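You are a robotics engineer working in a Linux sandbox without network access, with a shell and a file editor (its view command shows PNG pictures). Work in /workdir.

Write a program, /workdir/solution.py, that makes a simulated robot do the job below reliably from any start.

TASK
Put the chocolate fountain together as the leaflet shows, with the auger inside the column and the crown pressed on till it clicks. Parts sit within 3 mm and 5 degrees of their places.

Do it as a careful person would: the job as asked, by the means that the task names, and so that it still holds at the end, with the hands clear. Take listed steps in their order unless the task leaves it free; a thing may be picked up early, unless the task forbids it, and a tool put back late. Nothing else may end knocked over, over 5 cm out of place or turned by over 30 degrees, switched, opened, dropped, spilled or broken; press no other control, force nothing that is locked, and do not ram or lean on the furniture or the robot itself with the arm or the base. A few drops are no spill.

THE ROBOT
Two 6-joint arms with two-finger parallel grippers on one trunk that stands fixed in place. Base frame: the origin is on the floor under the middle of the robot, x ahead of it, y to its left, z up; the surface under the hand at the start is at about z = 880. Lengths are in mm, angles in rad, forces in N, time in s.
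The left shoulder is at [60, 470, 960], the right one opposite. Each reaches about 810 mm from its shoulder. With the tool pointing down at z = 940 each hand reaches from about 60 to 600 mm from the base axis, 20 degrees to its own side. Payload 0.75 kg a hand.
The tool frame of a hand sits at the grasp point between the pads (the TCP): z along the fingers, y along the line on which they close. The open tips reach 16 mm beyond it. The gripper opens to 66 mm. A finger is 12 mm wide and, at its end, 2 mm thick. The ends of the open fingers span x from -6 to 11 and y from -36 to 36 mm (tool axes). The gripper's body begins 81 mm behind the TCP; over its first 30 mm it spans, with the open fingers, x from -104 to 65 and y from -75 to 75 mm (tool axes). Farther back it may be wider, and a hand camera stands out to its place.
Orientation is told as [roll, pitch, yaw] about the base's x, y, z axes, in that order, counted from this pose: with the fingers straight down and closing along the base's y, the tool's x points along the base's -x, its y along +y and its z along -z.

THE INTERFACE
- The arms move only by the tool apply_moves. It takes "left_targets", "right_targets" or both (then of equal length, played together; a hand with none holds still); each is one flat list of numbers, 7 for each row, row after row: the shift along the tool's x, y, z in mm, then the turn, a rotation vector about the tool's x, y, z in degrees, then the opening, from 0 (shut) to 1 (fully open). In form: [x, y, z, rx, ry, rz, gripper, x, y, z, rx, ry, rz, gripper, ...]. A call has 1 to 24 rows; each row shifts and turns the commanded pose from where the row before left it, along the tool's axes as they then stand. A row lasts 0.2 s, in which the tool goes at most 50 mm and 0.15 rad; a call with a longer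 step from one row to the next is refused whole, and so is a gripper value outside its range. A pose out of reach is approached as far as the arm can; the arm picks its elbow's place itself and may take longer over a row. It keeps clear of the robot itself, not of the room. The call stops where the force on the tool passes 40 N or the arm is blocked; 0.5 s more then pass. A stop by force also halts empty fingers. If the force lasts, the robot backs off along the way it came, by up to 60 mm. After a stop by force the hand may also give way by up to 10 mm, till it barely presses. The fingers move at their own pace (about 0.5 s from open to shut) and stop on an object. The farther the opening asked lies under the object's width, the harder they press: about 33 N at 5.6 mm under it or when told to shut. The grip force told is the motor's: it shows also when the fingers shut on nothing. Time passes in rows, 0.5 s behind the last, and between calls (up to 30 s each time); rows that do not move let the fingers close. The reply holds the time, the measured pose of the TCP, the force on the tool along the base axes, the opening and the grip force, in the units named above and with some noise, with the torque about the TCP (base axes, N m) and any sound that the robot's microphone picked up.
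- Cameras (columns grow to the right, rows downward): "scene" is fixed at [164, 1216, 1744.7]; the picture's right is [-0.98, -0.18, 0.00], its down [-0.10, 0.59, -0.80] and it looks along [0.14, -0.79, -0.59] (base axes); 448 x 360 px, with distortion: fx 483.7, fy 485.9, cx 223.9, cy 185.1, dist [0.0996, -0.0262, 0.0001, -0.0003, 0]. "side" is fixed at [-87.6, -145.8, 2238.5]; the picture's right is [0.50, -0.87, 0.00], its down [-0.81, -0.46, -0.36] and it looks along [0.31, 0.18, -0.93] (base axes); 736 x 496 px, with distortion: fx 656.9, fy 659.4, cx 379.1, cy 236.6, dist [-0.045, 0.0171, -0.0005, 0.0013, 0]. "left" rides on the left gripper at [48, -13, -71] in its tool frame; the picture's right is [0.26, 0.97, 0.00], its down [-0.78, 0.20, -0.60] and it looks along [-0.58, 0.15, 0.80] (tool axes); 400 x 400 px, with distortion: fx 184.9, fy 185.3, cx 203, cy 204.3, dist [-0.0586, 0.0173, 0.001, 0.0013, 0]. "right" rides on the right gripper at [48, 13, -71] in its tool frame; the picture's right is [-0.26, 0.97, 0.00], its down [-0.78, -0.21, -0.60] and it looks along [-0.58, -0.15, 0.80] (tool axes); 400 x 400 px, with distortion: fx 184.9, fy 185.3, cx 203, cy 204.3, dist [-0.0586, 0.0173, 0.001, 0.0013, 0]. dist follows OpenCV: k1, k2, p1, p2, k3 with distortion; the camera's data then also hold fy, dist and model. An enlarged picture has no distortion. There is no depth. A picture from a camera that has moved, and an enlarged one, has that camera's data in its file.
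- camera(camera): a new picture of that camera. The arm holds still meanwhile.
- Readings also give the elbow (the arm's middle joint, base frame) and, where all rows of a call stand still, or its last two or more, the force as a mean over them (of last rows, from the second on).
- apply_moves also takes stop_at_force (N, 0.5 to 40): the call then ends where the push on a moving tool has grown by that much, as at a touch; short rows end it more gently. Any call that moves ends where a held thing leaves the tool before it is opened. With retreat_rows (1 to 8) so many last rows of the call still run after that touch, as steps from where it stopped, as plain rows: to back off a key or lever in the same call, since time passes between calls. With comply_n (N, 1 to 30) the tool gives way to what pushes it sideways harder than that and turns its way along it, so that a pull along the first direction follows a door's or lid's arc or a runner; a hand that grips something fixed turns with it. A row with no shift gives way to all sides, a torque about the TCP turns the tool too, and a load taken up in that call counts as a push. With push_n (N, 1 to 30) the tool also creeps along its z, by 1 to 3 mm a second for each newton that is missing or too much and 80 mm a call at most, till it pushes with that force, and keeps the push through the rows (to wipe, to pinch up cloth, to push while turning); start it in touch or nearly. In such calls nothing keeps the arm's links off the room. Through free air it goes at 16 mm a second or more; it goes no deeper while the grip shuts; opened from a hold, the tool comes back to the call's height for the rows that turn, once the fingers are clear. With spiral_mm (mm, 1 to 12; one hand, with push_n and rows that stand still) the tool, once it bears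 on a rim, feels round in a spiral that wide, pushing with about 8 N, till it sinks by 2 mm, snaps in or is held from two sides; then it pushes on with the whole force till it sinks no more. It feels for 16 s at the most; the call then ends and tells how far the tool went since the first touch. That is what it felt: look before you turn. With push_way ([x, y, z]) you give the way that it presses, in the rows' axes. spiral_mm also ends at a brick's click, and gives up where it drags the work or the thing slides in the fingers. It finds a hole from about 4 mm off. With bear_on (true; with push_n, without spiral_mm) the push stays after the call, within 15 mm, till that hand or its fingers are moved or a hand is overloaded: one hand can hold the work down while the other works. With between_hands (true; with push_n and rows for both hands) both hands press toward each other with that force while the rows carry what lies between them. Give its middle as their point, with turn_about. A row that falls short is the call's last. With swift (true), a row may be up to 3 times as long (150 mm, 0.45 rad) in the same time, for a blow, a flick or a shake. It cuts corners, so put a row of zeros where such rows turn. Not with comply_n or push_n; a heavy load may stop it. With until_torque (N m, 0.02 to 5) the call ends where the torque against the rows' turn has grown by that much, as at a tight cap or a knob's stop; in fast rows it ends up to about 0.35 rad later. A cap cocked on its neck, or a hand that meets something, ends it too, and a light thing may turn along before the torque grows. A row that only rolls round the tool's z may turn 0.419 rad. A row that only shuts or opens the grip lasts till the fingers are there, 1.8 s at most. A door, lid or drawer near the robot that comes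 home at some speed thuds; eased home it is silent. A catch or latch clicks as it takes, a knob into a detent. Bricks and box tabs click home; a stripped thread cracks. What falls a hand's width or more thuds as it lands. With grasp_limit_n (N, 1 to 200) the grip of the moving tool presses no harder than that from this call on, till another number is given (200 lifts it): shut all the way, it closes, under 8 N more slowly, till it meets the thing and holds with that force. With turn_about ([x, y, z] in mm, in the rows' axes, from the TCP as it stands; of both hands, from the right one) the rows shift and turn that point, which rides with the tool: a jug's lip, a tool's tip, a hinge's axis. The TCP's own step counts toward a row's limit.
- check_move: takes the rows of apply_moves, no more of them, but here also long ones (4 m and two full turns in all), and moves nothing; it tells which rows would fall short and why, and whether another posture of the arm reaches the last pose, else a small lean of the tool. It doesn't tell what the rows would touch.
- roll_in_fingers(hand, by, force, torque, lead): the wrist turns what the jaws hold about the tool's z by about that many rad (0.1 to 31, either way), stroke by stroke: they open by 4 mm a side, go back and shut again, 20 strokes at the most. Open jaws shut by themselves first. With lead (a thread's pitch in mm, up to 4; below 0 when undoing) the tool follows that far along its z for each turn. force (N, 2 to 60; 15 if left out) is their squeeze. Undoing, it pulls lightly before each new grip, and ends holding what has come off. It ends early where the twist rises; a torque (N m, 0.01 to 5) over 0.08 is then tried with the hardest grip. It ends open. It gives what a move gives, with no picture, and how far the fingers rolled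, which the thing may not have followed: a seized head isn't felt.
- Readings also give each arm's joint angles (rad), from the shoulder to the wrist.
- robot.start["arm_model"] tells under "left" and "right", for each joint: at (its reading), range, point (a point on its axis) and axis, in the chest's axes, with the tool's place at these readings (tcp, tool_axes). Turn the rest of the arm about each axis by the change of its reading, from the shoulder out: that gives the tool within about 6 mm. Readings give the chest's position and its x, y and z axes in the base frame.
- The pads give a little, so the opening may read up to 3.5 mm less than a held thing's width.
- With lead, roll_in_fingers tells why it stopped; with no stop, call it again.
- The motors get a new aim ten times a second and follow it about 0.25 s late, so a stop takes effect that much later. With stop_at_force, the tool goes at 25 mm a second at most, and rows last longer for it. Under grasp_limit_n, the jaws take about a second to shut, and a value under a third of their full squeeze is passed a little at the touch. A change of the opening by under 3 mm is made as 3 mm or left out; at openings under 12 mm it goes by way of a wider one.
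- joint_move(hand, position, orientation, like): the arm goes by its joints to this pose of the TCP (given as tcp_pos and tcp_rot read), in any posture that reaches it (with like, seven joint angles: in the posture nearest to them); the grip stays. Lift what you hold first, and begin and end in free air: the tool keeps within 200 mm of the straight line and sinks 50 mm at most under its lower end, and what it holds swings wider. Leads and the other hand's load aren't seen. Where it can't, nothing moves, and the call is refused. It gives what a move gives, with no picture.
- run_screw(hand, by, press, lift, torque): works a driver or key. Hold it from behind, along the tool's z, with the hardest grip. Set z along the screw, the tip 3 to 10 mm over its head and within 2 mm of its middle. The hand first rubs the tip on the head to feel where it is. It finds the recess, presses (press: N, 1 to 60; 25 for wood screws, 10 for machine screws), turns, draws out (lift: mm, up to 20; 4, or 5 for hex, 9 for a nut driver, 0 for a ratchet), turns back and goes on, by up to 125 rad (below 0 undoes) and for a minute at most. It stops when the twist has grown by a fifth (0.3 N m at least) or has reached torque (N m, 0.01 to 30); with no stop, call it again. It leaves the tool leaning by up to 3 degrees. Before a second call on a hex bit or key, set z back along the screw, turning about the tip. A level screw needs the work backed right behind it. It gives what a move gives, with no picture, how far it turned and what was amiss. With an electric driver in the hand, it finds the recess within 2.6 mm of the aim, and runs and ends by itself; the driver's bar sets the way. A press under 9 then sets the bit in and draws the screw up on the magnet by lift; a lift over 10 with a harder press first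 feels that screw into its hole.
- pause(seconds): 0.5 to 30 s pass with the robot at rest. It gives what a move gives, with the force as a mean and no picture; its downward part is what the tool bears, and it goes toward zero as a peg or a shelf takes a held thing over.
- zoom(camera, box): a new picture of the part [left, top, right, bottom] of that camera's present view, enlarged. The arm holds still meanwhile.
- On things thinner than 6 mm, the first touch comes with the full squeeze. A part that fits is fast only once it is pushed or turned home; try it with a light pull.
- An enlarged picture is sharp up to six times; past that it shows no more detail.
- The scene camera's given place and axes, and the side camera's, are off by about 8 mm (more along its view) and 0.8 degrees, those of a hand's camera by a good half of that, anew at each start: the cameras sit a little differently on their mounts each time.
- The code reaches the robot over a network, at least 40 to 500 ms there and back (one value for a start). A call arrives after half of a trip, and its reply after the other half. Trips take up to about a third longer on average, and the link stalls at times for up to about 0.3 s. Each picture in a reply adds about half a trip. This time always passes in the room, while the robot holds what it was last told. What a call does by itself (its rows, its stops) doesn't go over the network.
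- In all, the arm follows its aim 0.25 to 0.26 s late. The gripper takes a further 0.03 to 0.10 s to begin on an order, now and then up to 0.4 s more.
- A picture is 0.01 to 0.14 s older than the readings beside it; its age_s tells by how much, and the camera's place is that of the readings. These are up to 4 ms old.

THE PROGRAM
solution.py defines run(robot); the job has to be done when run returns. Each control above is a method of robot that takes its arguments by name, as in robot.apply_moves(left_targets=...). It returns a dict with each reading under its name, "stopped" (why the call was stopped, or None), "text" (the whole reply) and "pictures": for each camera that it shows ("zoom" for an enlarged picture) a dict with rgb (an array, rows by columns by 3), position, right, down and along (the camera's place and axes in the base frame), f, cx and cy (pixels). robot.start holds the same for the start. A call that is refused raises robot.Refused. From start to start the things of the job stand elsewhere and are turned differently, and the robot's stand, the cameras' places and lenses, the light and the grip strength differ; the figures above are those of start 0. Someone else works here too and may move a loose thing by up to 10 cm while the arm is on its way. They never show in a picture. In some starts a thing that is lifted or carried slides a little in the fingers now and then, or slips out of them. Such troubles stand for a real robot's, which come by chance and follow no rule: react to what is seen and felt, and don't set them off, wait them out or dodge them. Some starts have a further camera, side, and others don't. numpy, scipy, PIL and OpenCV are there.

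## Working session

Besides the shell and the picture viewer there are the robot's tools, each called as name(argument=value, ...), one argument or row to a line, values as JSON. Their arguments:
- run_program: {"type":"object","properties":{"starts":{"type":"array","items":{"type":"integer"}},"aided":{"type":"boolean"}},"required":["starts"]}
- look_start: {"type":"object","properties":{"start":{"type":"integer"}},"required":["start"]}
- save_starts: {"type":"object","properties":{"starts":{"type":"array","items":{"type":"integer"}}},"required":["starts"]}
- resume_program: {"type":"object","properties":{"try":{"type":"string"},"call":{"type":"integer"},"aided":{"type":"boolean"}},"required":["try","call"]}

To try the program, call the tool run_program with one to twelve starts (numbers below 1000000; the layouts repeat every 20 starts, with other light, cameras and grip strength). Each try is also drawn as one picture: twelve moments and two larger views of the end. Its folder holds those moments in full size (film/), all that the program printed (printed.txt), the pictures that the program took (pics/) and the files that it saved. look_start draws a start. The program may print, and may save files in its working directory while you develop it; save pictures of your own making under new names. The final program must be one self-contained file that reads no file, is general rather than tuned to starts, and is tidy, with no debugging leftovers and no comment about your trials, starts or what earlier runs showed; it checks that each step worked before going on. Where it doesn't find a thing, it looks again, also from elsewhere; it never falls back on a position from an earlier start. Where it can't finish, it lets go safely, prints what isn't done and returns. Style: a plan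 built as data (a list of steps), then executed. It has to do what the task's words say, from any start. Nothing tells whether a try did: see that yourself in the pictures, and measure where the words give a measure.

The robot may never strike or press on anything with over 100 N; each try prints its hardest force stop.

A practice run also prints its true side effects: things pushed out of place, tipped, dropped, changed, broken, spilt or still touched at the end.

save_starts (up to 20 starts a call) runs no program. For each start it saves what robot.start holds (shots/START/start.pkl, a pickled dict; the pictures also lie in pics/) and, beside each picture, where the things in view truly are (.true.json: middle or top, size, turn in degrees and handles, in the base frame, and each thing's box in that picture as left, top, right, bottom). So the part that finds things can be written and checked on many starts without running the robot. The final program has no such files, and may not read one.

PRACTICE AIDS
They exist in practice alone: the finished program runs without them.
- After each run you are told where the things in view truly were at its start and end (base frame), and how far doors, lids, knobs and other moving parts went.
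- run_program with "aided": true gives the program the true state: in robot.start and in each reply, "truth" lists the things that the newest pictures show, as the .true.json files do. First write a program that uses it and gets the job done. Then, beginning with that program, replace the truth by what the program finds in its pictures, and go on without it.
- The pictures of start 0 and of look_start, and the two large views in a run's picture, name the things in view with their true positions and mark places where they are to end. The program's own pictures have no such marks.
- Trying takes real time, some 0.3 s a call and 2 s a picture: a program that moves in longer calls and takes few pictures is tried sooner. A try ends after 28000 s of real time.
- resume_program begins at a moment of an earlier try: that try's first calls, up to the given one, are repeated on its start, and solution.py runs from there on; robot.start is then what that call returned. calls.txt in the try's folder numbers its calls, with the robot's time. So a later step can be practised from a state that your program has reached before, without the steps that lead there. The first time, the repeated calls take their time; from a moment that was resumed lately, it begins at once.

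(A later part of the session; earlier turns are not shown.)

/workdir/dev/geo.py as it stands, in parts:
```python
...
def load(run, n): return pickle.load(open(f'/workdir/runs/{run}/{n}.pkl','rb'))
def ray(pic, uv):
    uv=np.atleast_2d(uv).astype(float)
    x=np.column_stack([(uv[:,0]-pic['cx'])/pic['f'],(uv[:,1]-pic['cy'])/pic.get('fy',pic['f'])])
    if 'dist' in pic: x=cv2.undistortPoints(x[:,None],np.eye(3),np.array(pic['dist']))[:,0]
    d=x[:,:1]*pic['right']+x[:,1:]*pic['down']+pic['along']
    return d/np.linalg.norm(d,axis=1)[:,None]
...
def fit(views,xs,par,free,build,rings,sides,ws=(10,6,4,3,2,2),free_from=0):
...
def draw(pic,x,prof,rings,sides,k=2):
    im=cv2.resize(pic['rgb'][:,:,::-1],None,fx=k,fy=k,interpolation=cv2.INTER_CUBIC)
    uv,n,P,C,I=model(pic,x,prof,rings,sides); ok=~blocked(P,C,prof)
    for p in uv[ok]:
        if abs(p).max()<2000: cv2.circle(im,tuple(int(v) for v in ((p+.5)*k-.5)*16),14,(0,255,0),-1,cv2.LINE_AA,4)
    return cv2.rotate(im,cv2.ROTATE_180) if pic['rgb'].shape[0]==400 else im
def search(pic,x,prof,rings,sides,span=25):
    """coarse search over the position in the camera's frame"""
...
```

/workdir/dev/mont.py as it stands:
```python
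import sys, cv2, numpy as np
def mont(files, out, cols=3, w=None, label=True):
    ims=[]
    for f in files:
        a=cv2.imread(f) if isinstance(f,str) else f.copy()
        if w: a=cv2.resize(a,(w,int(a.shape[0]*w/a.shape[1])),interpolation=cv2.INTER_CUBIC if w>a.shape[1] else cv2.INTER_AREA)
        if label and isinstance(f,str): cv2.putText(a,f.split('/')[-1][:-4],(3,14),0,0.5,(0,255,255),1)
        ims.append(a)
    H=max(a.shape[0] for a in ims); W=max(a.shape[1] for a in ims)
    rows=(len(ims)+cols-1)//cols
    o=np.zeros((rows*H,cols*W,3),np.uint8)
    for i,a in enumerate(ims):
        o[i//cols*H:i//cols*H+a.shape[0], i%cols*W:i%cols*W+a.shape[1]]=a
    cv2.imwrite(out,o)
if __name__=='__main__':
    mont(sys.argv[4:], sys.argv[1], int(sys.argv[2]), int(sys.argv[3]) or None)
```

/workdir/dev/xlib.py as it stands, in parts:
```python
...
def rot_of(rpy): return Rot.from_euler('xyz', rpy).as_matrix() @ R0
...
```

View /workdir/dev/m.png

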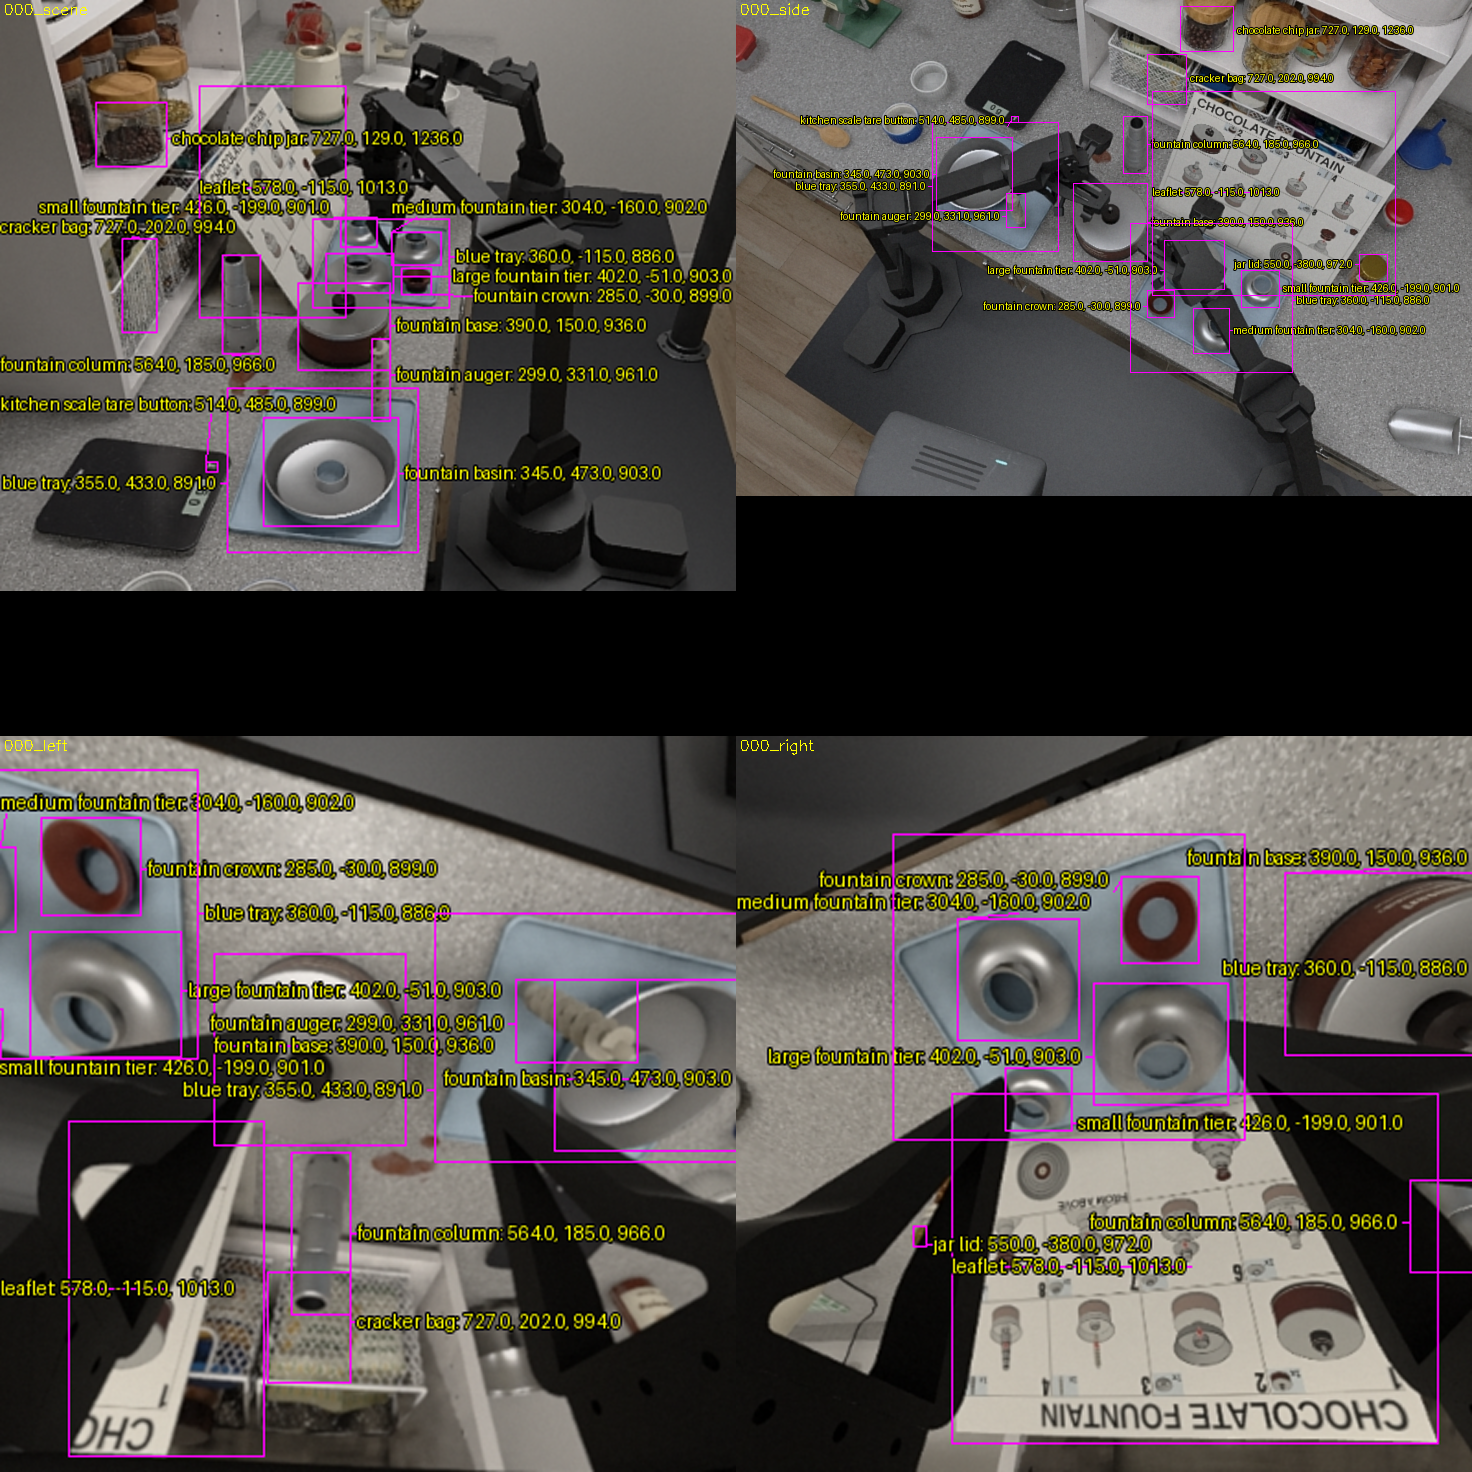

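```bash
cd /workdir/dev; cat > k2.py <<'E'
from geo import *
import glob
BASE=np.array([(0,0),(80,0),(80,8),(78.5,8),(78.5,63.4),(79.4,63.4),(79.4,70),(77.4,72),(20,72),(20,91),(17,94),(4,94),(4,110),(2,112),(0,112)],float)
BASIN=np.array([(20.6,.3),(78.6,0),(91.5,35),(89.5,36),(76.6,3),(24.5,3),(24.5,18.7),(23,21),(20.6,21),(20.6,.3)],float)
LARGE=np.array([(65,0),(66,0),(54.4,13),(27.5,21),(27.5,35),(26.5,36),(24.3,36),(24.3,18.5),(53.4,12),(65,0)],float)
M={'base':(BASE,[1,2,5,7,8,9,10,11,12,13],[3,5,8,11],880),'basin':(BASIN,[0,2,3,4,5,6,7,8],[5],885),'large':(LARGE,[1,3,4,5,6,7],[3],885)}
import io,contextlib
out={}
for st in (0,3,9):
    ims=[]
    for n in range(32):
        try: p=load(f'006_start{st}',f'k_{n:02d}')
        except FileNotFoundError: continue
        name,t=p['target']; prof,rings,sides,z=M[name]
        with contextlib.redirect_stdout(io.StringIO()):
            try:
                x=search(p,[t[0],t[1],z,0,0],prof,rings,sides,span=24)
                xs,_=fit([[p]],[x],{},[],lambda _:prof,rings,sides,ws=(8,6,4,3,2,2))
            except Exception as e: continue
        x=xs[0]; out[st,n]=(p['hand'],name,np.array([t[0],t[1],z]),x,{k:p[k] for k in('position','right','down','along','state')})
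        print(st,n,p['hand'],name,x[:3]-[t[0],t[1],z],np.degrees(x[3:]),np.array(p['state'][p['hand']+'_joint angles'])[[0,1,3,4,5,6]])
        ims.append(draw(p,x,prof,rings,sides,1))
    mont(ims,f'k{st}.png',8,240)
pickle.dump(out,open('k2.pkl','wb'))
E
time python k2.py
```

```text
0 0 left basin [13.09 15.05 -4.38] [ 1.93 -2.59] [-0.01 -0.42  1.78  0.    1.69  0.  ]
0 1 left basin [13.51 14.69  3.13] [ 1.09 -2.29] [-0.03 -0.96  2.15  0.01  1.43 -0.02]
0 2 left basin [17.3  13.72  1.51] [ 2.11 -1.94] [ 0.46 -0.56  1.9  -0.3   1.64  1.03]
0 3 left basin [13.7  10.16  6.1 ] [ 0.54 -2.2 ] [-0.07 -1.13  2.24  0.05  1.24 -0.48]
0 4 left basin [17.56 -1.46  9.77] [-0.5 -3.8] [ 1.25 -0.8   2.19 -0.81  1.79  1.95]
0 5 left basin [20.35 -7.77 11.85] [-1.6  -3.33] [ 1.75 -0.96  2.   -0.84  2.2   1.63]
0 6 left basin [12.92 17.82 -1.68] [ 1.74 -2.52] [-0.03 -0.72  1.98  0.02  1.73 -0.01]
0 7 left basin [-0.35  8.7  12.22] [ 2.29 -9.57] [-0.02 -1.39  2.31  0.01  1.26 -0.01]
0 8 left base [-1.46 18.91  2.2 ] [2.76 6.59] [-1.74 -1.34  2.24  1.03  2.12 -1.24]
0 9 left base [16.83  8.7   4.93] [-1.23  0.25] [-1.74 -1.35  2.24  1.03  2.13 -1.24]
0 10 left base [17.47  8.01  4.65] [-1.3   0.19] [-1.75 -1.35  2.23  1.03  2.13 -1.24]
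0 11 left base [16.62  8.98  4.45] [-1.28  0.28] [-1.72 -1.36  2.23  1.04  2.13 -1.23]
0 12 left base [16.55  9.6   4.15] [-1.14  0.16] [-1.7  -1.38  2.23  1.04  2.14 -1.18]
0 13 left base [16.81  8.88  4.11] [-1.34  0.21] [-1.69 -1.38  2.23  1.05  2.14 -1.17]
0 14 left base [16.64  9.32  3.86] [-1.28  0.24] [-1.68 -1.38  2.23  1.05  2.15 -1.17]
0 15 left base [16.72  9.11  3.85] [-1.22  0.14] [-1.67 -1.39  2.22  1.05  2.15 -1.16]
0 16 right large [-7.11  7.72  2.07] [2.4 2.1] [ 0.89  0.45  1.07 -0.01  1.54  0.01]
0 17 right large [-3.13  5.28  4.03] [1.77 1.51] [ 0.88 -0.08  1.9   0.01  0.81 -0.01]
0 18 right large [-8.42  4.82 -2.57] [1.59 2.59] [ 1.09  0.22  1.42 -0.27  1.27  0.86]
0 19 right large [0.21 1.84 5.16] [1.63 1.3 ] [ 0.9  -0.2   2.1  -0.01  0.46  0.45]
0 20 right large [-6.66 -2.3  -6.26] [0.44 2.52] [ 1.25 -0.11  1.99 -0.78  0.82  0.79]
0 21 right large [-10.43  10.25   4.43] [1.8  1.51] [ 0.89 -0.42  1.92  0.01  1.04  0.  ]
0 22 right large [-7.68  8.4   3.01] [2.18 1.86] [ 0.89  0.09  1.58  0.    1.29 -0.  ]
0 23 right large [1.67 0.16 6.06] [1.41 1.02] [ 0.88 -0.43  2.36 -0.01  0.26  0.  ]
0 24 right base [-10.73   9.43   5.29] [1.33 1.7 ] [ 1.05  0.71  0.38 -0.03  1.71  0.02]
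0 25 right base [-9.78  8.79  4.58] [1.39 1.79] [ 1.08  0.54  0.71  0.    1.39 -0.  ]
0 26 right base [-9.6  10.23  4.41] [1.05 1.88] [ 1.13  0.75  0.26 -0.07  1.65  0.14]
0 27 right base [-6.08  6.68  5.33] [1.35 1.81] [ 1.09  0.32  1.13 -0.01  0.93  0.44]
0 28 right base [-10.56   3.01  -3.93] [0.05 2.49] [ 1.32  0.41  0.94 -0.5   1.18  0.31]
0 29 right base [-15.04  12.2    4.13] [1.29 1.49] [ 1.09  0.24  0.85 -0.01  1.45  0.  ]
0 30 right base [-13.71  12.26   4.6 ] [1.2  1.46] [ 1.09  0.58  0.33  0.    1.8  -0.  ]
0 31 right base [-3.37  4.89  6.31] [1.09 1.67] [ 1.08  0.04  1.55 -0.    0.6  -0.01]
3 0 left basin [-3.81  3.12 -5.83] [0.13 0.92] [ 0.36 -0.36  1.74 -0.01  1.68  0.  ]
3 1 left basin [-0.82  4.09 -8.  ] [1.67 0.48] [ 0.36 -0.9   2.13  0.02  1.38 -0.02]
3 2 left basin [ 0.13 13.46 -5.71] [2.13 0.66] [ 0.81 -0.51  1.87 -0.31  1.61  1.01]
3 3 left basin [ 0.67  8.04 -8.28] [2.56 0.52] [ 0.42 -1.07  2.24 -0.04  1.18 -0.38]
3 4 left basin [ 7.66 24.01 -2.55] [3.44 0.02] [ 1.48 -0.78  2.17 -0.8   1.69  1.86]
3 5 left basin [ 9.61 24.94 -4.87] [ 3.36 -0.63] [ 2.06 -0.98  1.89 -0.83  2.19  1.33]
3 6 left basin [ 5.8  24.04 -7.15] [ 3.2  -0.42] [ 1.78 -0.98  1.89 -0.73  2.05  1.16]
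3 7 left basin [12.44 24.68 -3.  ] [ 3.3 -0.9] [ 2.15 -1.02  1.95 -0.87  2.18  1.36]
3 8 left base [-1.81  7.98 -6.69] [1.27 1.77] [ 0.89  0.55  0.61 -0.02  1.93  0.  ]
3 9 left base [  3.15   6.13 -10.01] [2.02 0.22] [ 0.89 -0.13  1.62  0.01  1.14 -0.01]
3 10 left base [ 5.89 12.78 -7.3 ] [2.09 0.47] [ 1.11  0.24  1.05 -0.26  1.6   0.77]
3 11 left base [ 6.92  7.26 -9.78] [ 2.81 -0.27] [ 0.91 -0.28  1.83  0.    0.81 -0.42]
3 12 left base [15.89 18.84 -6.8 ] [ 3.1  -0.41] [ 1.29 -0.18  1.74 -0.64  1.08  1.41]
3 13 left base [  1.9    7.42 -12.76] [ 2.18 -0.05] [ 0.91 -0.37  1.53  0.01  1.38  0.01]
3 14 left base [-3.13  4.55 -9.37] [1.28 1.17] [ 0.9   0.08  1.26 -0.    1.62 -0.  ]
3 15 left base [ 10.19   8.53 -10.99] [ 2.87 -0.62] [ 0.9  -0.52  2.08  0.01  0.62 -0.01]
3 16 right large [-10.96  -8.13  -6.59] [0.39 3.1 ] [ 0.77  0.17  1.49 -0.01  1.4   0.01]
3 17 right large [ -6.4   -9.92 -14.12] [-0.37  3.8 ] [ 0.76 -0.33  2.14  0.02  0.81 -0.03]
3 18 right large [-11.54 -17.68 -15.19] [-1.41  4.67] [ 1.03 -0.02  1.74 -0.29  1.2   0.93]
3 19 right large [ -2.27 -12.7  -17.06] [-0.9   3.73] [ 0.79 -0.46  2.31  0.    0.51  0.45]
3 20 right large [ -1.92 -24.03  -9.46] [ 3.86 -1.17] [ 1.25 -0.33  2.23 -0.83  0.89  0.91]
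3 21 right large [ -6.98   2.15 -15.02] [ 2.83 -1.59] [ 0.79 -0.68  2.08  0.01  1.13  0.  ]
3 22 right large [-13.1   -7.25 -11.29] [0.03 4.29] [ 0.77 -0.15  1.87  0.    1.24  0.  ]
3 23 right large [ -0.42 -13.02 -20.22] [-1.13  3.47] [ 0.77 -0.73  2.53  0.01  0.39 -0.02]
3 24 right base [-16.43 -14.65  -8.69] [-1.02  3.92] [ 0.98  0.67  0.39 -0.02  1.87  0.02]
3 25 right base [-10.57 -12.64 -13.2 ] [-0.2  2.4] [ 1.01  0.15  1.28 -0.    1.2  -0.  ]
3 26 right base [-15.12 -18.14 -14.97] [-2.    3.82] [ 1.17  0.71  0.24 -0.25  1.89  0.6 ]
3 27 right base [ -7.78 -15.23 -16.78] [-1.69  3.67] [ 1.01 -0.    1.56 -0.01  0.81  0.45]
3 28 right base [  9.07 -24.57  -0.48] [ 0.27 -4.37] [ 1.3   0.07  1.43 -0.58  1.06  0.44]
3 29 right base [-13.63  -7.37 -19.4 ] [ 1.98 -1.19] [ 1.02 -0.1   1.27 -0.01  1.37  0.  ]
3 30 right base [-19.46 -12.58 -11.61] [-0.92  4.01] [ 1.01  0.44  0.73  0.    1.78 -0.01]
3 31 right base [ -2.2  -16.29 -19.53] [-1.76  3.44] [ 0.99 -0.24  1.86  0.    0.57 -0.01]
9 0 left basin [2.17 8.72 7.53] [ 1.51 -0.6 ] [ 0.3  -0.23  1.62 -0.01  1.67  0.01]
9 1 left basin [-3.01  6.43  5.52] [-0.72  0.43] [ 0.28 -0.77  2.09  0.02  1.3  -0.02]
9 2 left basin [ 6.57  9.34 11.07] [ 1.08 -0.15] [ 0.66 -0.39  1.77 -0.29  1.57  0.94]
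9 3 left basin [-6.69 -1.17  2.74] [-1.82  0.63] [ 0.32 -0.94  2.22 -0.02  1.07 -0.41]
9 4 left basin [ 7.86  1.88 15.37] [-1.53 -2.55] [ 1.18 -0.7   2.14 -0.76  1.49  1.72]
9 5 left basin [-6.71  9.28  2.8 ] [-1.45  1.15] [ 0.12 -0.92  1.78  0.12  1.67 -0.13]
9 6 left basin [ 2.55 14.3   6.77] [ 0.93 -0.32] [ 0.29 -0.54  1.87  0.    1.63 -0.  ]
9 7 left basin [-5.92  1.16  2.46] [-2.35  1.03] [ 0.38 -1.2   2.32 -0.08  1.08  0.09]
9 8 left base [5.21 7.34 3.35] [ 1.52 -0.19] [ 0.83  0.72  0.25 -0.02  2.06  0.02]
9 9 left base [1.24 6.5  1.04] [0.29 1.26] [ 0.83 -0.02  1.51  0.01  1.15 -0.02]
9 10 left base [7.21 6.89 6.43] [ 0.39 -1.19] [ 1.02  0.38  0.83 -0.25  1.67  0.74]
9 11 left base [-7.48  1.5  -1.22] [-0.52  2.07] [ 0.84 -0.16  1.72 -0.    0.81 -0.42]
9 12 left base [4.22 1.46 7.12] [-1.5  0.1] [ 1.18 -0.08  1.62 -0.61  1.06  1.37]
9 13 left base [ 2.48  9.96 -0.93] [0.02 1.49] [ 0.85 -0.27  1.45 -0.    1.35  0.01]
9 14 left base [ 9.65 11.49  2.91] [ 1.43 -0.02] [ 0.83  0.21  1.08  0.    1.66 -0.01]
9 15 left base [-8.12  0.52 -1.85] [-0.91  2.62] [ 0.83 -0.41  2.    0.    0.61 -0.  ]
9 16 right large [-7.46 -2.75  3.53] [0.74 0.04] [ 0.72  0.27  1.36 -0.01  1.44  0.  ]
9 17 right large [-6.86 -3.7   1.66] [ 0.03 -0.63] [ 0.72 -0.26  2.08  0.01  0.8  -0.  ]
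9 18 right large [-11.22   1.03   0.21] [0.06 0.2 ] [ 0.95  0.06  1.64 -0.28  1.21  0.9 ]
9 19 right large [-6.98 -3.27 -0.22] [-0.29 -1.01] [ 0.73 -0.37  2.24  0.    0.48  0.44]
9 20 right large [-9.67 -5.55 -4.4 ] [-0.94  0.27] [ 1.16 -0.26  2.15 -0.81  0.87  0.87]
9 21 right large [-7.93 -1.15  1.74] [ 0.   -0.79] [ 0.73 -0.6   2.04  0.01  1.1  -0.01]
9 22 right large [-8.56 -1.1   3.42] [ 0.6  -0.19] [ 0.72 -0.07  1.78  0.    1.25 -0.  ]
9 23 right large [-3.73 -6.31 -1.13] [-0.58 -1.1 ] [ 0.72 -0.63  2.48  0.01  0.34 -0.01]
9 24 right base [-6.92 -1.42  2.05] [ 0.53 -0.21] [ 0.92  0.73  0.29 -0.03  1.87  0.01]
9 25 right base [-5.24 -2.78  0.25] [ 0.18 -0.47] [0.94 0.26 1.15 0.   1.23 0.  ]
9 26 right base [-5.07  1.4   2.12] [ 1.22 -2.44] [ 1.07  0.72  0.26 -0.21  1.8   0.47]
9 27 right base [-4.85 -2.51 -1.45] [ 0.03 -0.8 ] [ 0.95  0.09  1.44 -0.01  0.84  0.45]
9 28 right base [-5.86 -6.19 -4.65] [-0.93  0.01] [ 1.22  0.17  1.3  -0.56  1.09  0.41]
9 29 right base [-5.3  -0.54 -0.21] [ 0.07 -0.73] [ 0.94 -0.    1.17  0.01  1.37 -0.01]
9 30 right base [-7.41  0.24  2.66] [ 0.49 -0.06] [ 0.94  0.68  0.28 -0.    1.98 -0.01]
9 31 right base [-0.82 -5.72 -1.99] [-0.47 -0.89] [ 0.94 -0.15  1.77 -0.    0.58  0.01]
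real	1m28.306s
user	1m21.301s
sys	0m2.191s
```

```bash
cd /workdir/dev; cat > k3.py <<'E'
import pickle, numpy as np
from xlib import *
from scipy.optimize import least_squares
D=pickle.load(open('k2.pkl','rb'))
J=[0,1,3,4,5,6]
def mk(st,h):
    m=st['arm_model'][h]; at=np.array(m['at'])[J]; pts=np.array(m['point'])[J]+[0,0,960]; ax=np.array(m['axis'])[J]; ax/=np.linalg.norm(ax,axis=1)[:,None]
    tcp=np.array(m['tcp'])+[0,0,960]; R=np.array(m['tool_axes']).T
    def fk(q):
        Q=np.eye(3); t=np.zeros(3); A=[];P=[]
        for a,p,d in zip(ax,pts,q-at):
            A.append(Q@a); P.append(Q@p+t)
            r=Rot.from_rotvec(a*d).as_matrix(); t=t+Q@(p-r@p); Q=Q@r
        return Q@tcp+t,Q@R,np.array(A),np.array(P)
    return fk
for s in (0,3,9):
  st=pickle.load(open(f'../shots/{s}/start.pkl','rb'))
  for h in ('left','right'):
    fk=mk(st,h); O=[]
    for (ss,n),(hh,name,t,x,pic) in D.items():
        if ss!=s or hh!=h: continue
        if s==0 and 9<n<16: continue
        q=np.array(pic['state'][h+'_joint angles'])[J]; p,R,A,P=fk(q)
        # gravity torques with rough masses
        ms=[(0.8,(P[1]+P[2])/2,1),(0.7,(P[2]+P[4])/2,2),(0.9,p-110*R[:,2],5)]
        tau=np.array([sum(m*9.81e-3*np.cross(c-P[j],[0,0,-1])@A[j] for m,c,l in ms if l>=j) for j in range(6)])
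        O.append((n,name,t,x,pic,p,R,A,P,tau,q))
    def res(z,mode,show=False):
        out=[]
        for n,name,t,x,pic,p,R,A,P,tau,q in O:
            dq=z[:6]+(z[12:18]*tau if mode>=1 else 0)+(z[24:30]*(q-[1,0,1.5,0,1.2,0]) if mode>=2 else 0)
            C=pic['position']; w=dq@A+R@z[6:9]; v=(dq[:,None]*np.cross(A,C-P)).sum(0)+R@z[9:12]
            Rw=Rot.from_rotvec(w).as_matrix(); ax=Rot.from_rotvec([x[3],x[4],0]).apply([0,0,1]); hc=60 if name=='base' else 20
            tt=t+(np.r_[z[18:20],0] if name=='base' else np.r_[z[20:22],0])
            e=C+v+Rw@(x[:3]+hc*ax-C)-(tt+[0,0,hc]); d=tt-C; d/=np.linalg.norm(d)
            el=e-(e@d)*d
            out.append(np.r_[el/.4,(e@d)/1.,np.degrees((Rw@ax)[:2])/.3])
            if show: print('  ',n,name,e,np.degrees((Rw@ax)[:2]))
        return np.r_[np.concatenate(out),z[:6]/.03,z[6:9]/.01,z[9:12]/4,z[12:18]/.01,z[18:22]/.3,z[22:24],z[24:30]/.02]
    for mode in (0,1,2):
        r=least_squares(res,np.zeros(30),args=(mode,),loss='cauchy',f_scale=3,x_scale='jac')
        r=least_squares(res,r.x,args=(mode,),loss='cauchy',f_scale=1.5,x_scale='jac'); z=r.x
        print(s,h,mode,'cost %.1f'%r.cost,'off',np.degrees(z[:6]),'cam',np.degrees(z[6:9]),z[9:12],'comp',np.degrees(z[12:18]) if mode else '', 'gain',z[24:30]*100 if mode==2 else '')
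        if mode==1: res(z,mode,True)
E
python k3.py
```

```text
0 left 0 cost 84.9 off [-1.09  0.52 -0.57  2.    1.34 -1.34] cam [0.04 1.04 0.18] [-0.24 -3.81 -4.66] comp  gain 
0 left 1 cost 81.0 off [-0.83  0.11 -0.51  2.05  1.25 -1.44] cam [-0.    1.06  0.17] [ 0.44 -2.31 -3.22] comp [ 0.   -0.2   0.02 -0.5   0.09 -0.  ] gain 
   0 basin [ 0.38  0.01 -0.48] [-1.08 -0.02]
   1 basin [-0.08 -0.12 -0.33] [-0.26  0.07]
   2 basin [ 1.44  0.89 -1.39] [ 0.61 -0.4 ]
   3 basin [-0.2  -0.19  0.58] [-0.19 -0.06]
   4 basin [-1.04 -0.55  1.49] [-0.58  0.26]
   5 basin [-1.77 -0.48  1.84] [-0.23 -0.18]
   6 basin [ 0.1   0.13 -2.24] [-0.73  0.03]
   7 basin [-17.49  -4.67   3.36] [-7.17 -1.76]
   8 base [-5.03  5.42  4.99] [ 6.24 -3.67]
   9 base [ 6.33 -1.17  8.1 ] [0.11 0.58]
0 left 2 cost 84.2 off [-0.47 -0.53 -0.66  1.91  1.9  -1.93] cam [0.2  0.5  0.13] [ 3.14 -0.02  0.04] comp [-0.   -0.03 -0.05  0.18  0.52  0.  ] gain [-0.02 -1.02 -0.33  0.17 -0.64  0.19]
0 right 0 cost 21.7 off [ 0.93  0.47 -0.17 -3.01  0.43  1.25] cam [ 0.04 -0.35  0.12] [ 2.18 -0.11 -1.  ] comp  gain 
0 right 1 cost 14.8 off [ 0.91  1.29 -0.21 -2.94  0.63  1.32] cam [ 0.11 -0.55  0.12] [ 2.83 -0.14 -2.23] comp [ 0.   -0.06 -0.11 -0.18  0.02  0.  ] gain 
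   16 large [-0.14 -0.37 -0.16] [-0.   -0.32]
   17 large [ 0.04  0.15 -0.06] [0.09 0.01]
   18 large [-0.44  0.    0.34] [-0.07  0.03]
   19 large [-0.02 -0.25  0.14] [0.11 0.08]
   20 large [-0.5   0.16  0.54] [-0.09  0.05]
   21 large [-0.21 -0.64  0.2 ] [0.12 0.  ]
   22 large [-0.07 -0.    0.26] [-0.03 -0.11]
   23 large [-0.29 -0.21  0.25] [0.11 0.07]
   24 base [-0.14  0.23  0.08] [-0.14 -0.03]
   25 base [-0.42 -0.04 -0.14] [-0.03 -0.14]
   26 base [0.28 0.69 0.57] [ 0.16 -0.05]
   27 base [ 0.18  0.06 -0.18] [ 0.07 -0.04]
   28 base [-0.02 -0.51 -0.24] [0.15 0.14]
   29 base [ 0.47  0.64 -1.65] [-0.02 -0.1 ]
   30 base [ 0.45  0.52 -0.9 ] [ 0.01 -0.06]
   31 base [ 0.6   0.67 -0.  ] [0.21 0.07]
0 right 2 cost 14.0 off [ 0.93  1.27 -0.41 -2.96  0.69  1.29] cam [ 0.09 -0.54  0.12] [ 2.88 -0.25 -2.08] comp [-0.   -0.06 -0.08 -0.14  0.1   0.  ] gain [-0.07  0.4   0.29 -0.1   0.19  0.24]
3 left 0 cost 45.7 off [ 1.37 -0.39  0.57 -0.52 -2.14  3.21] cam [-0.11  0.3  -0.17] [ 2.3   0.64 -5.79] comp  gain 
3 left 1 cost 39.7 off [ 1.15 -0.57  0.69 -0.58 -2.04  3.09] cam [ 0.11  0.36 -0.16] [ 1.35  0.08 -7.43] comp [-0.    0.02  0.05  0.47 -0.66  0.  ] gain 
   0 basin [-0.7   0.01  0.24] [-0.43  0.2 ]
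   1 basin [ 0.28 -0.29  0.17] [-0.54 -0.02]
   2 basin [ 0.22 -0.03  0.48] [-0.87 -0.07]
   3 basin [-0.06 -0.06  0.17] [-0.4  -0.22]
   4 basin [ 0.59 -0.42 -0.53] [-0.58  0.13]
   5 basin [-0.3   0.22 -0.23] [-0.24  0.2 ]
   6 basin [-1.08  0.83 -0.63] [-0.41  0.25]
   7 basin [0.72 0.07 0.57] [-0.28  0.29]
   8 base [-0.05 -0.19  1.05] [ 0.78 -0.35]
   9 base [ 0.09 -0.01 -0.54] [ 0.19 -0.17]
   10 base [0.3  0.23 1.14] [-0.1   0.21]
   11 base [ 0.12 -0.34 -0.32] [ 0.09 -0.52]
   12 base [-0.36 -0.09 -0.29] [0.15 0.22]
   13 base [ 0.78 -0.67 -1.21] [ 0.13 -0.09]
   14 base [-0.32 -0.18 -0.2 ] [ 0.45 -0.11]
   15 base [ 0.56 -0.25 -0.75] [ 0.01 -0.22]
3 left 2 cost 33.9 off [ 0.87  0.2   0.15 -0.39 -1.98  3.34] cam [-0.13  0.34 -0.13] [ 1.98 -1.61 -7.26] comp [ 0.   -0.18  0.23  0.69 -0.59  0.  ] gain [ 0.3   1.84 -0.35  0.44 -0.13 -0.55]
3 right 0 cost 140.1 off [ 2.07 -0.14  0.04 -3.8  -2.42  2.68] cam [-0.13 -0.39  0.09] [-0.39  2.36 -3.35] comp  gain 
3 right 1 cost 133.1 off [ 2.13 -1.13  0.39 -3.81 -2.83  2.46] cam [-0.12 -0.08  0.09] [-1.14  1.79 -1.75] comp [ 0.    0.08  0.04  0.    0.33 -0.  ] gain 
   16 large [ 0.02  0.13 -0.1 ] [-1.51 -0.02]
   17 large [-0.06 -0.51  0.19] [-0.05 -0.03]
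   18 large [-0.08 -0.19  0.55] [ 0.12 -0.1 ]
   19 large [0.48 0.01 0.16] [0.21 0.  ]
   20 large [-7.55  5.19 10.36] [-3.74 -7.03]
   21 large [8.93 5.3  4.93] [-5.46 -3.53]
   22 large [-0.46 -0.44  0.32] [-0.19  0.08]
   23 large [-0.28  0.22 -0.52] [0.08 0.08]
   24 base [-0.78  0.22 -0.29] [0.08 0.08]
   25 base [ 0.37 -0.6   1.02] [-1.2  -0.94]
   26 base [-0.41  0.25  0.18] [ 0.   -0.09]
   27 base [-0.11 -0.1  -0.03] [0.44 0.26]
   28 base [ 3.44 -0.18 23.24] [-7.68 -3.34]
   29 base [3.76 1.11 0.2 ] [-4.53 -3.42]
   30 base [-0.41 -0.05 -0.36] [ 0.03 -0.04]
   31 base [ 1.27 -0.54  0.01] [0.42 0.23]
3 right 2 cost 127.5 off [ 2.13 -1.35 -0.3  -3.77 -2.82  2.5 ] cam [-0.18  0.15  0.11] [-0.36  1.05 -1.61] comp [-0.    0.14  0.15  0.06  0.32 -0.  ] gain [-4.71 -0.05  0.29 -3.07  0.12 -3.  ]
9 left 0 cost 46.4 off [-0.37 -0.95  0.46  1.68 -0.98 -5.11] cam [0.13 0.6  0.07] [2.37 3.32 8.47] comp  gain 
9 left 1 cost 43.7 off [-0.34 -1.05  0.97  1.55 -1.07 -5.2 ] cam [0.29 0.59 0.07] [1.72 3.66 7.11] comp [ 0.    0.01 -0.06  0.16 -0.25 -0.  ] gain 
   0 basin [-0.77  0.21  1.73] [-0.95  0.11]
   1 basin [-0.55 -0.53  0.83] [-0.71  0.15]
   2 basin [1.24 0.13 1.13] [ 0.74 -0.35]
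   3 basin [ 0.63 -0.36 -0.05] [-0.78 -0.05]
   4 basin [ 0.49  0.18 -0.74] [-0.58 -0.02]
   5 basin [-1.25 -0.41 -0.21] [-0.41  0.  ]
   6 basin [-0.46  0.17  0.94] [-0.9   0.16]
   7 basin [ 1.02 -0.16 -0.78] [-0.46  0.07]
   8 base [0.07 0.74 1.27] [ 0.02 -0.45]
   9 base [ 0.16 -0.35 -0.31] [ 0.09 -0.2 ]
   10 base [ 0.42 -0.2   1.17] [-0.51 -0.13]
   11 base [ 0.42 -0.25 -0.53] [-0.05 -0.35]
   12 base [-0.09 -0.21 -1.18] [ 0.24 -0.06]
   13 base [ 0.04 -0.44 -1.77] [-0.08 -0.32]
   14 base [0.35 0.16 0.51] [-0.01 -0.34]
   15 base [ 0.37 -0.75 -1.05] [ 0.11 -0.17]
9 left 2 cost 37.8 off [-0.49 -0.09  0.63  1.9  -0.56 -5.12] cam [-0.04  0.54  0.09] [1.69 1.35 7.95] comp [ 0.   -0.16 -0.06  0.15 -0.51 -0.  ] gain [ 1.31  1.55  0.06  0.47 -0.47  0.35]
9 right 0 cost 25.0 off [ 0.2   0.02 -0.14 -0.86  0.56  2.25] cam [0.01 0.05 0.12] [-7.92  1.31  4.18] comp  gain 
9 right 1 cost 20.4 off [ 0.2   0.52  0.03 -0.82  0.69  2.26] cam [ 0.02 -0.12  0.12] [-7.34  1.21  3.65] comp [ 0.   -0.04 -0.12  0.04  0.09  0.  ] gain 
   16 large [-0.58 -0.23  0.52] [-0.14  0.01]
   17 large [-0.02 -0.08  0.58] [0.01 0.07]
   18 large [-0.7  -0.11  0.58] [-0.18  0.05]
   19 large [-0.29 -0.26  0.19] [-0.    0.07]
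   20 large [-0.34  0.09  0.3 ] [-0.04  0.02]
   21 large [-0.38 -0.29  0.46] [0.02 0.05]
   22 large [ 0.01 -0.21  0.21] [-0.1   0.04]
   23 large [-0.07 -0.35  0.14] [0.13 0.15]
   24 base [-0.03  0.17 -0.26] [-0.13 -0.19]
   25 base [ 0.11  0.22 -0.3 ] [ 0.03 -0.04]
   26 base [0.27 0.03 1.75] [-2.41 -1.23]
   27 base [ 0.3   0.27 -0.43] [ 0.08 -0.13]
   28 base [ 0.57  0.38 -0.75] [0.16 0.01]
   29 base [ 0.42  0.68 -1.64] [0.03 0.03]
   30 base [-0.06  0.08 -0.53] [ 0.02 -0.03]
   31 base [ 0.46  0.29 -0.32] [0.28 0.21]
9 right 2 cost 19.5 off [ 0.24  0.72 -0.45 -0.86  0.68  2.27] cam [-0.01 -0.08  0.12] [-7.45  0.82  3.94] comp [-0.   -0.09  0.    0.08  0.18  0.  ] gain [-0.26  0.71  0.14 -0.21  0.16 -0.29]
```

```bash
cd /workdir/dev; cat > f1.py <<'E'
from geo import *
ims=[]
for n in ('ff_right_100','ff_right_40','f_right_100','f_right_70','f_right_40','f_right_15'):
    p=load('006_start0',n); im=p['rgb'][:,:,::-1]
    im=(255*(im/255.)**.45).astype(np.uint8); im=cv2.resize(im,(600,600),interpolation=cv2.INTER_CUBIC)
    for k in range(0,400,50):
        cv2.line(im,(int(k*1.5),0),(int(k*1.5),8),(0,255,255)); cv2.line(im,(0,int(k*1.5)),(8,int(k*1.5)),(0,255,255)); cv2.putText(im,str(k),(int(k*1.5),18),0,.35,(0,255,255)); cv2.putText(im,str(k),(10,int(k*1.5)),0,.35,(0,255,255))
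    ims.append(im); print(n,p['state']['right_grip_width'],p['f'],p['cx'],p['cy'],p['position'],p['along'],list(p))
mont(ims,'m.png',3)
E
python f1.py
```

```text
ff_right_100 66.0 184.9 203.0 204.3 [ 222.6 -388.5 1134.6] [ 0.9  -0.15 -0.41] ['position', 'right', 'down', 'along', 'f', 'cx', 'cy', 'fy', 'dist', 'model', 'age_s', 'rgb', 'state', 'truth']
ff_right_40 26.0 184.9 203.0 204.3 [ 222.4 -388.3 1134.4] [ 0.9  -0.15 -0.41] ['position', 'right', 'down', 'along', 'f', 'cx', 'cy', 'fy', 'dist', 'model', 'age_s', 'rgb', 'state', 'truth']
f_right_100 66.0 358.5 206.7 188.8 [ 222.6 -388.5 1134.6] [ 0.9  -0.15 -0.41] ['position', 'right', 'down', 'along', 'f', 'cx', 'cy', 'age_s', 'rgb', 'state', 'truth']
f_right_70 46.0 358.5 206.7 188.8 [ 222.7 -388.9 1134.5] [ 0.9  -0.15 -0.41] ['position', 'right', 'down', 'along', 'f', 'cx', 'cy', 'age_s', 'rgb', 'state', 'truth']
f_right_40 26.0 358.5 206.7 188.8 [ 222.4 -388.3 1134.4] [ 0.9  -0.15 -0.41] ['position', 'right', 'down', 'along', 'f', 'cx', 'cy', 'age_s', 'rgb', 'state', 'truth']
f_right_15 9.9 358.5 206.7 188.8 [ 222.5 -388.7 1134.3] [ 0.9  -0.15 -0.41] ['position', 'right', 'down', 'along', 'f', 'cx', 'cy', 'age_s', 'rgb', 'state', 'truth']
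```

View /workdir/dev/m.png

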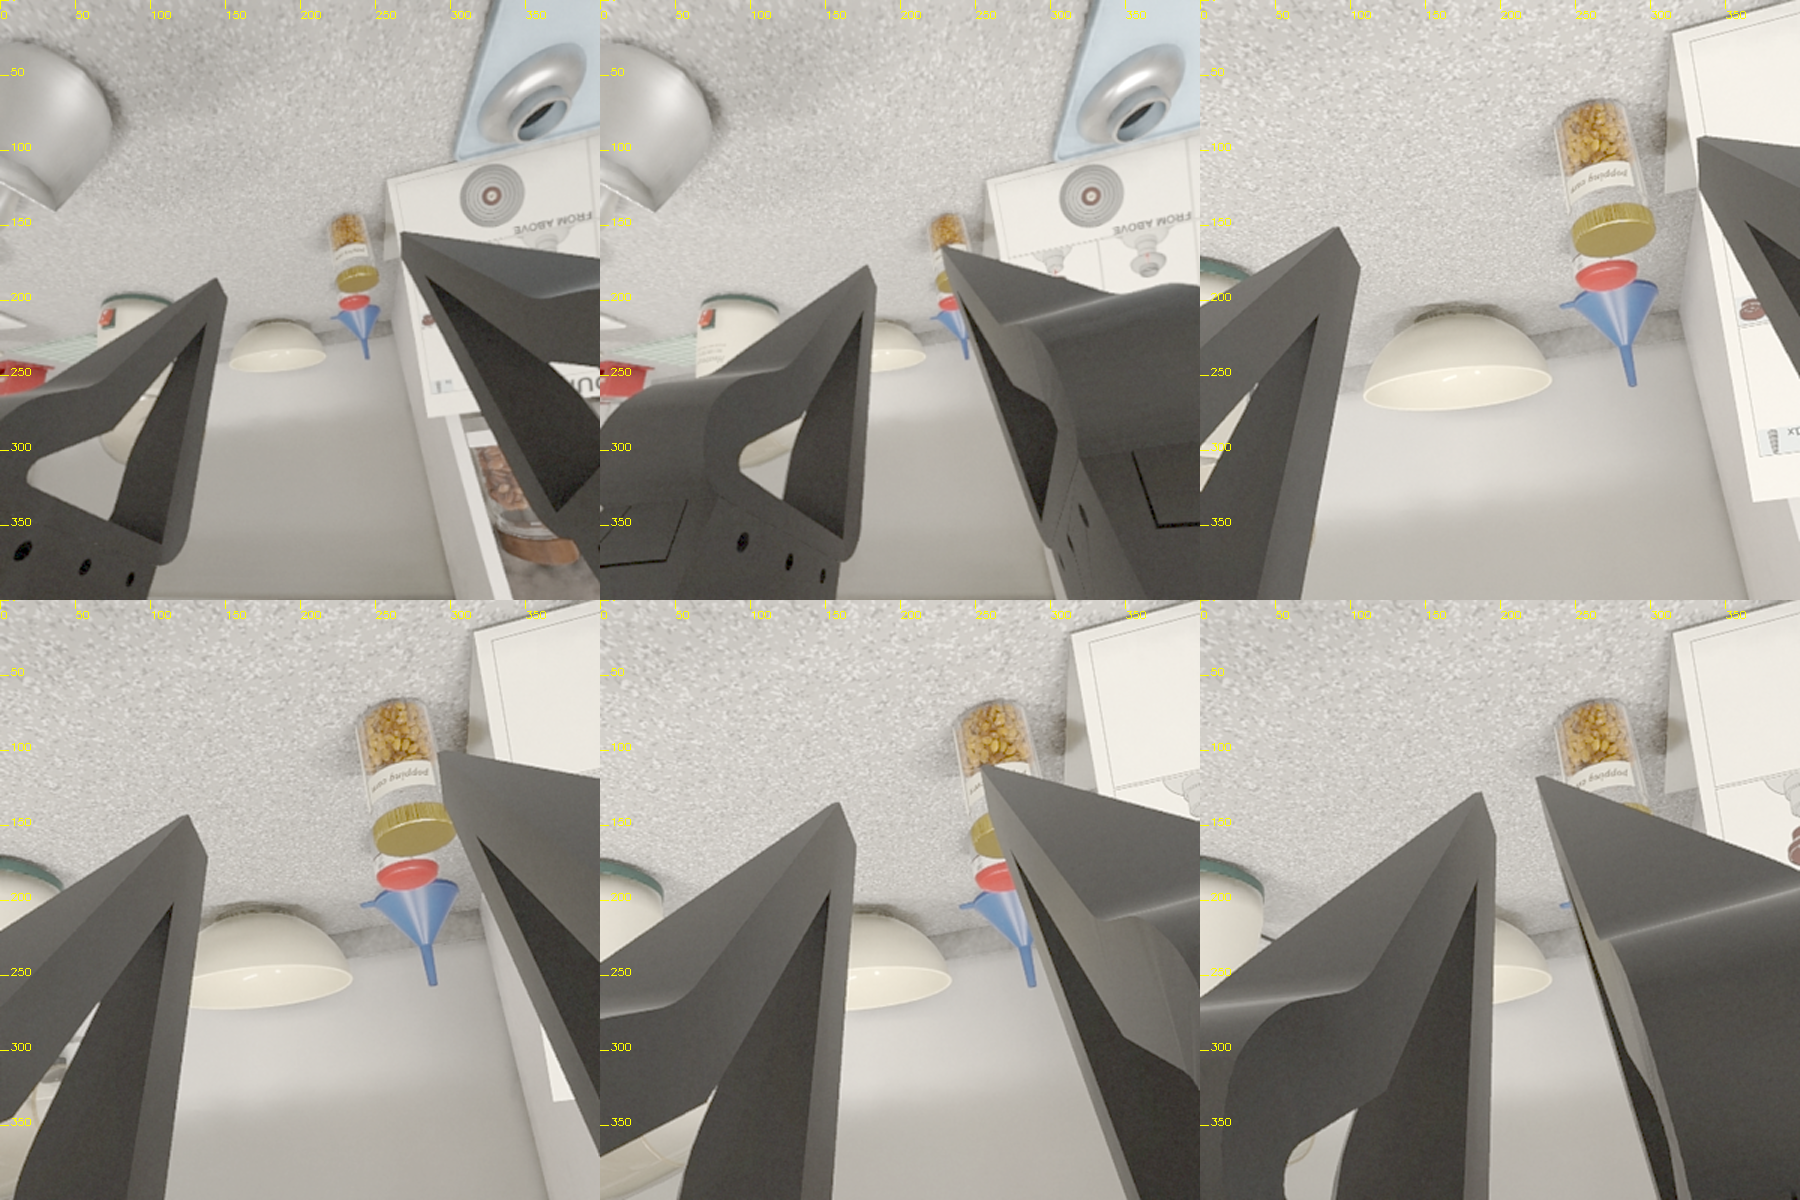

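```bash
cd /workdir/dev; cat > f2.py <<'E'
from geo import *
from xlib import rot_of
def incam(p,h,state):
    R=rot_of(state[h+'_tcp_rot']); t=np.array(state[h+'_tcp_pos']); q=dict(p)
    q['position']=np.array([48,13,-71.])*[1,1 if h=='right' else -1,1]
    s=1 if h=='right' else -1
    a=np.array([-.577,-.153*s,.802]); r=np.array([-.256*s,.967,0]); a/=np.linalg.norm(a); r-=a*(r@a); r/=np.linalg.norm(r)
    q['along'],q['right'],q['down']=a,r,np.cross(a,r); q['w']=state[h+'_grip_width']; q['given']=R.T@(p['position']-t)
    return q
V=[]
for s in (0,3,9):
    for h in ('left','right'):
        ps=[load(f'006_start{s}',f'f_{h}_{g}') for g in (100,70,40,15)]+[load(f'006_start{s}',f'ff_{h}_{g}') for g in (100,40)]
        V.append([incam(p,h,p['state']) for p in ps])
for s in range(20):
    st=pickle.load(open(f'../shots/{s}/start.pkl','rb'))
    print(s,[incam(st['pictures'][h],h,st)['given'] for h in ('left','right')], [np.round(1000*rot_of(st[h+'_tcp_rot']).T@st['pictures'][h]['along']) for h in ('left','right')],st['pictures']['left']['f'])
# triangulate corner guesses in the right hand of start 0
def tri(obs):
    A=[];b=[]
    for k,sg,uv in obs:
        p=V[1][k]; d=ray(p,uv)[0]; o=p['position']-[0,sg*p['w']/2,0]; d=d*[1,sg,1]; o=o*[1,sg,1]
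        M=np.eye(3)-np.outer(d,d); A.append(M); b.append(M@o)
    x=np.linalg.lstsq(np.vstack(A),np.concatenate(b),rcond=None)[0]; return x,np.abs(np.vstack(A)@x-np.concatenate(b)).max()
print(tri([(0,-1,(92,151.3)),(1,-1,(125.3,143.3)),(2,-1,(159,135)),(3,-1,(187,129))]),tri([(0,1,(332,92)),(1,1,(293,101)),(2,1,(255,111)),(3,1,(224.5,117.5))]))
print(tri([(0,-1,(106.7,178)),(1,-1,(138.5,172)),(2,-1,(171,164)),(3,-1,(197,157))]),tri([(0,1,(333,126)),(1,1,(295,133))]))
print('knee',tri([(2,-1,(52,267)),(3,-1,(103,259))]),tri([(2,1,(330,212)),(3,1,(269,227))]))
print('root',tri([(4,-1,(118,372)),(5,-1,(168,372))]))
pickle.dump(V,open('f2.pkl','wb'))
E
python f2.py
```

```text
0 [array([ 46.83, -12.45, -71.75]), array([ 48.09,  12.26, -70.81])] [array([-577.,  152.,  802.]), array([-577., -153.,  802.])] 184.9
1 [array([ 46.66, -12.67, -71.76]), array([ 47.96,  12.01, -70.95])] [array([-578.,  153.,  802.]), array([-577., -154.,  802.])] 184.9
2 [array([ 46.51, -12.78, -71.73]), array([ 48.21,  11.99, -70.81])] [array([-576.,  154.,  803.]), array([-577., -152.,  803.])] 184.9
3 [array([ 46.49, -12.57, -71.6 ]), array([ 48.3 ,  12.05, -70.87])] [array([-577.,  153.,  802.]), array([-577., -153.,  803.])] 184.9
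4 [array([ 46.65, -12.55, -71.53]), array([ 49.73,  12.52, -69.38])] [array([-579.,  152.,  801.]), array([-577., -154.,  802.])] 184.9
5 [array([ 46.47, -12.56, -71.76]), array([ 48.23,  12.14, -71.01])] [array([-577.,  154.,  803.]), array([-577., -152.,  802.])] 184.9
6 [array([ 46.63, -12.77, -72.02]), array([ 47.61,  12.25, -70.81])] [array([-576.,  153.,  803.]), array([-575., -153.,  804.])] 184.9
7 [array([ 46.76, -12.87, -71.72]), array([ 48.1 ,  12.15, -70.77])] [array([-577.,  153.,  802.]), array([-577., -153.,  802.])] 184.9
8 [array([ 46.45, -12.28, -71.54]), array([ 48.34,  12.5 , -70.67])] [array([-577.,  155.,  802.]), array([-577., -151.,  803.])] 184.9
9 [array([ 46.36, -12.88, -71.52]), array([ 47.94,  12.07, -70.65])] [array([-578.,  153.,  802.]), array([-577., -153.,  802.])] 184.9
10 [array([ 46.83, -12.6 , -71.63]), array([ 48.14,  12.29, -70.87])] [array([-577.,  154.,  802.]), array([-577., -153.,  802.])] 184.9
11 [array([ 46.83, -12.93, -71.65]), array([ 47.91,  11.89, -70.82])] [array([-576.,  153.,  803.]), array([-575., -154.,  803.])] 184.9
12 [array([ 46.62, -12.77, -71.75]), array([ 48.11,  12.43, -71.1 ])] [array([-575.,  154.,  803.]), array([-576., -153.,  803.])] 184.9
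13 [array([ 46.78, -12.58, -71.69]), array([ 47.93,  12.06, -70.88])] [array([-576.,  151.,  803.]), array([-578., -153.,  802.])] 184.9
14 [array([ 46.68, -12.49, -71.68]), array([ 47.55,  11.99, -71.06])] [array([-577.,  153.,  802.]), array([-577., -153.,  803.])] 184.9
15 [array([ 46.48, -12.63, -71.92]), array([ 48.19,  12.11, -70.83])] [array([-576.,  153.,  803.]), array([-577., -152.,  803.])] 184.9
16 [array([ 46.6 , -12.46, -71.67]), array([ 47.92,  12.22, -71.14])] [array([-577.,  153.,  802.]), array([-576., -153.,  803.])] 184.9
17 [array([ 46.49, -12.68, -71.56]), array([ 47.91,  11.89, -70.82])] [array([-575.,  152.,  803.]), array([-576., -154.,  803.])] 184.9
18 [array([ 46.79, -12.53, -71.72]), array([ 47.81,  11.95, -70.91])] [array([-576.,  151.,  804.]), array([-576., -153.,  803.])] 184.9
19 [array([ 46.8 , -12.83, -71.4 ]), array([ 48.32,  11.96, -70.95])] [array([-577.,  152.,  802.]), array([-577., -153.,  803.])] 184.9
(array([ 5.89, -1.25, 16.85]), np.float64(0.11069188370858818)) (array([ 6.31,  1.99, 16.92]), np.float64(0.11707309871224503))
(array([-3.65, -1.5 , 16.62]), np.float64(0.2181228599185414)) (array([-2.51,  1.32, 15.6 ]), np.float64(0.1868221463772377))
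knee (array([ 14.61,   6.22, -35.89]), np.float64(0.08582383056485998)) (array([ 14.7 ,   7.71, -35.77]), np.float64(0.15451991758796702))
root (array([-29.94,   7.38, -55.7 ]), np.float64(0.3203016494487301))
```

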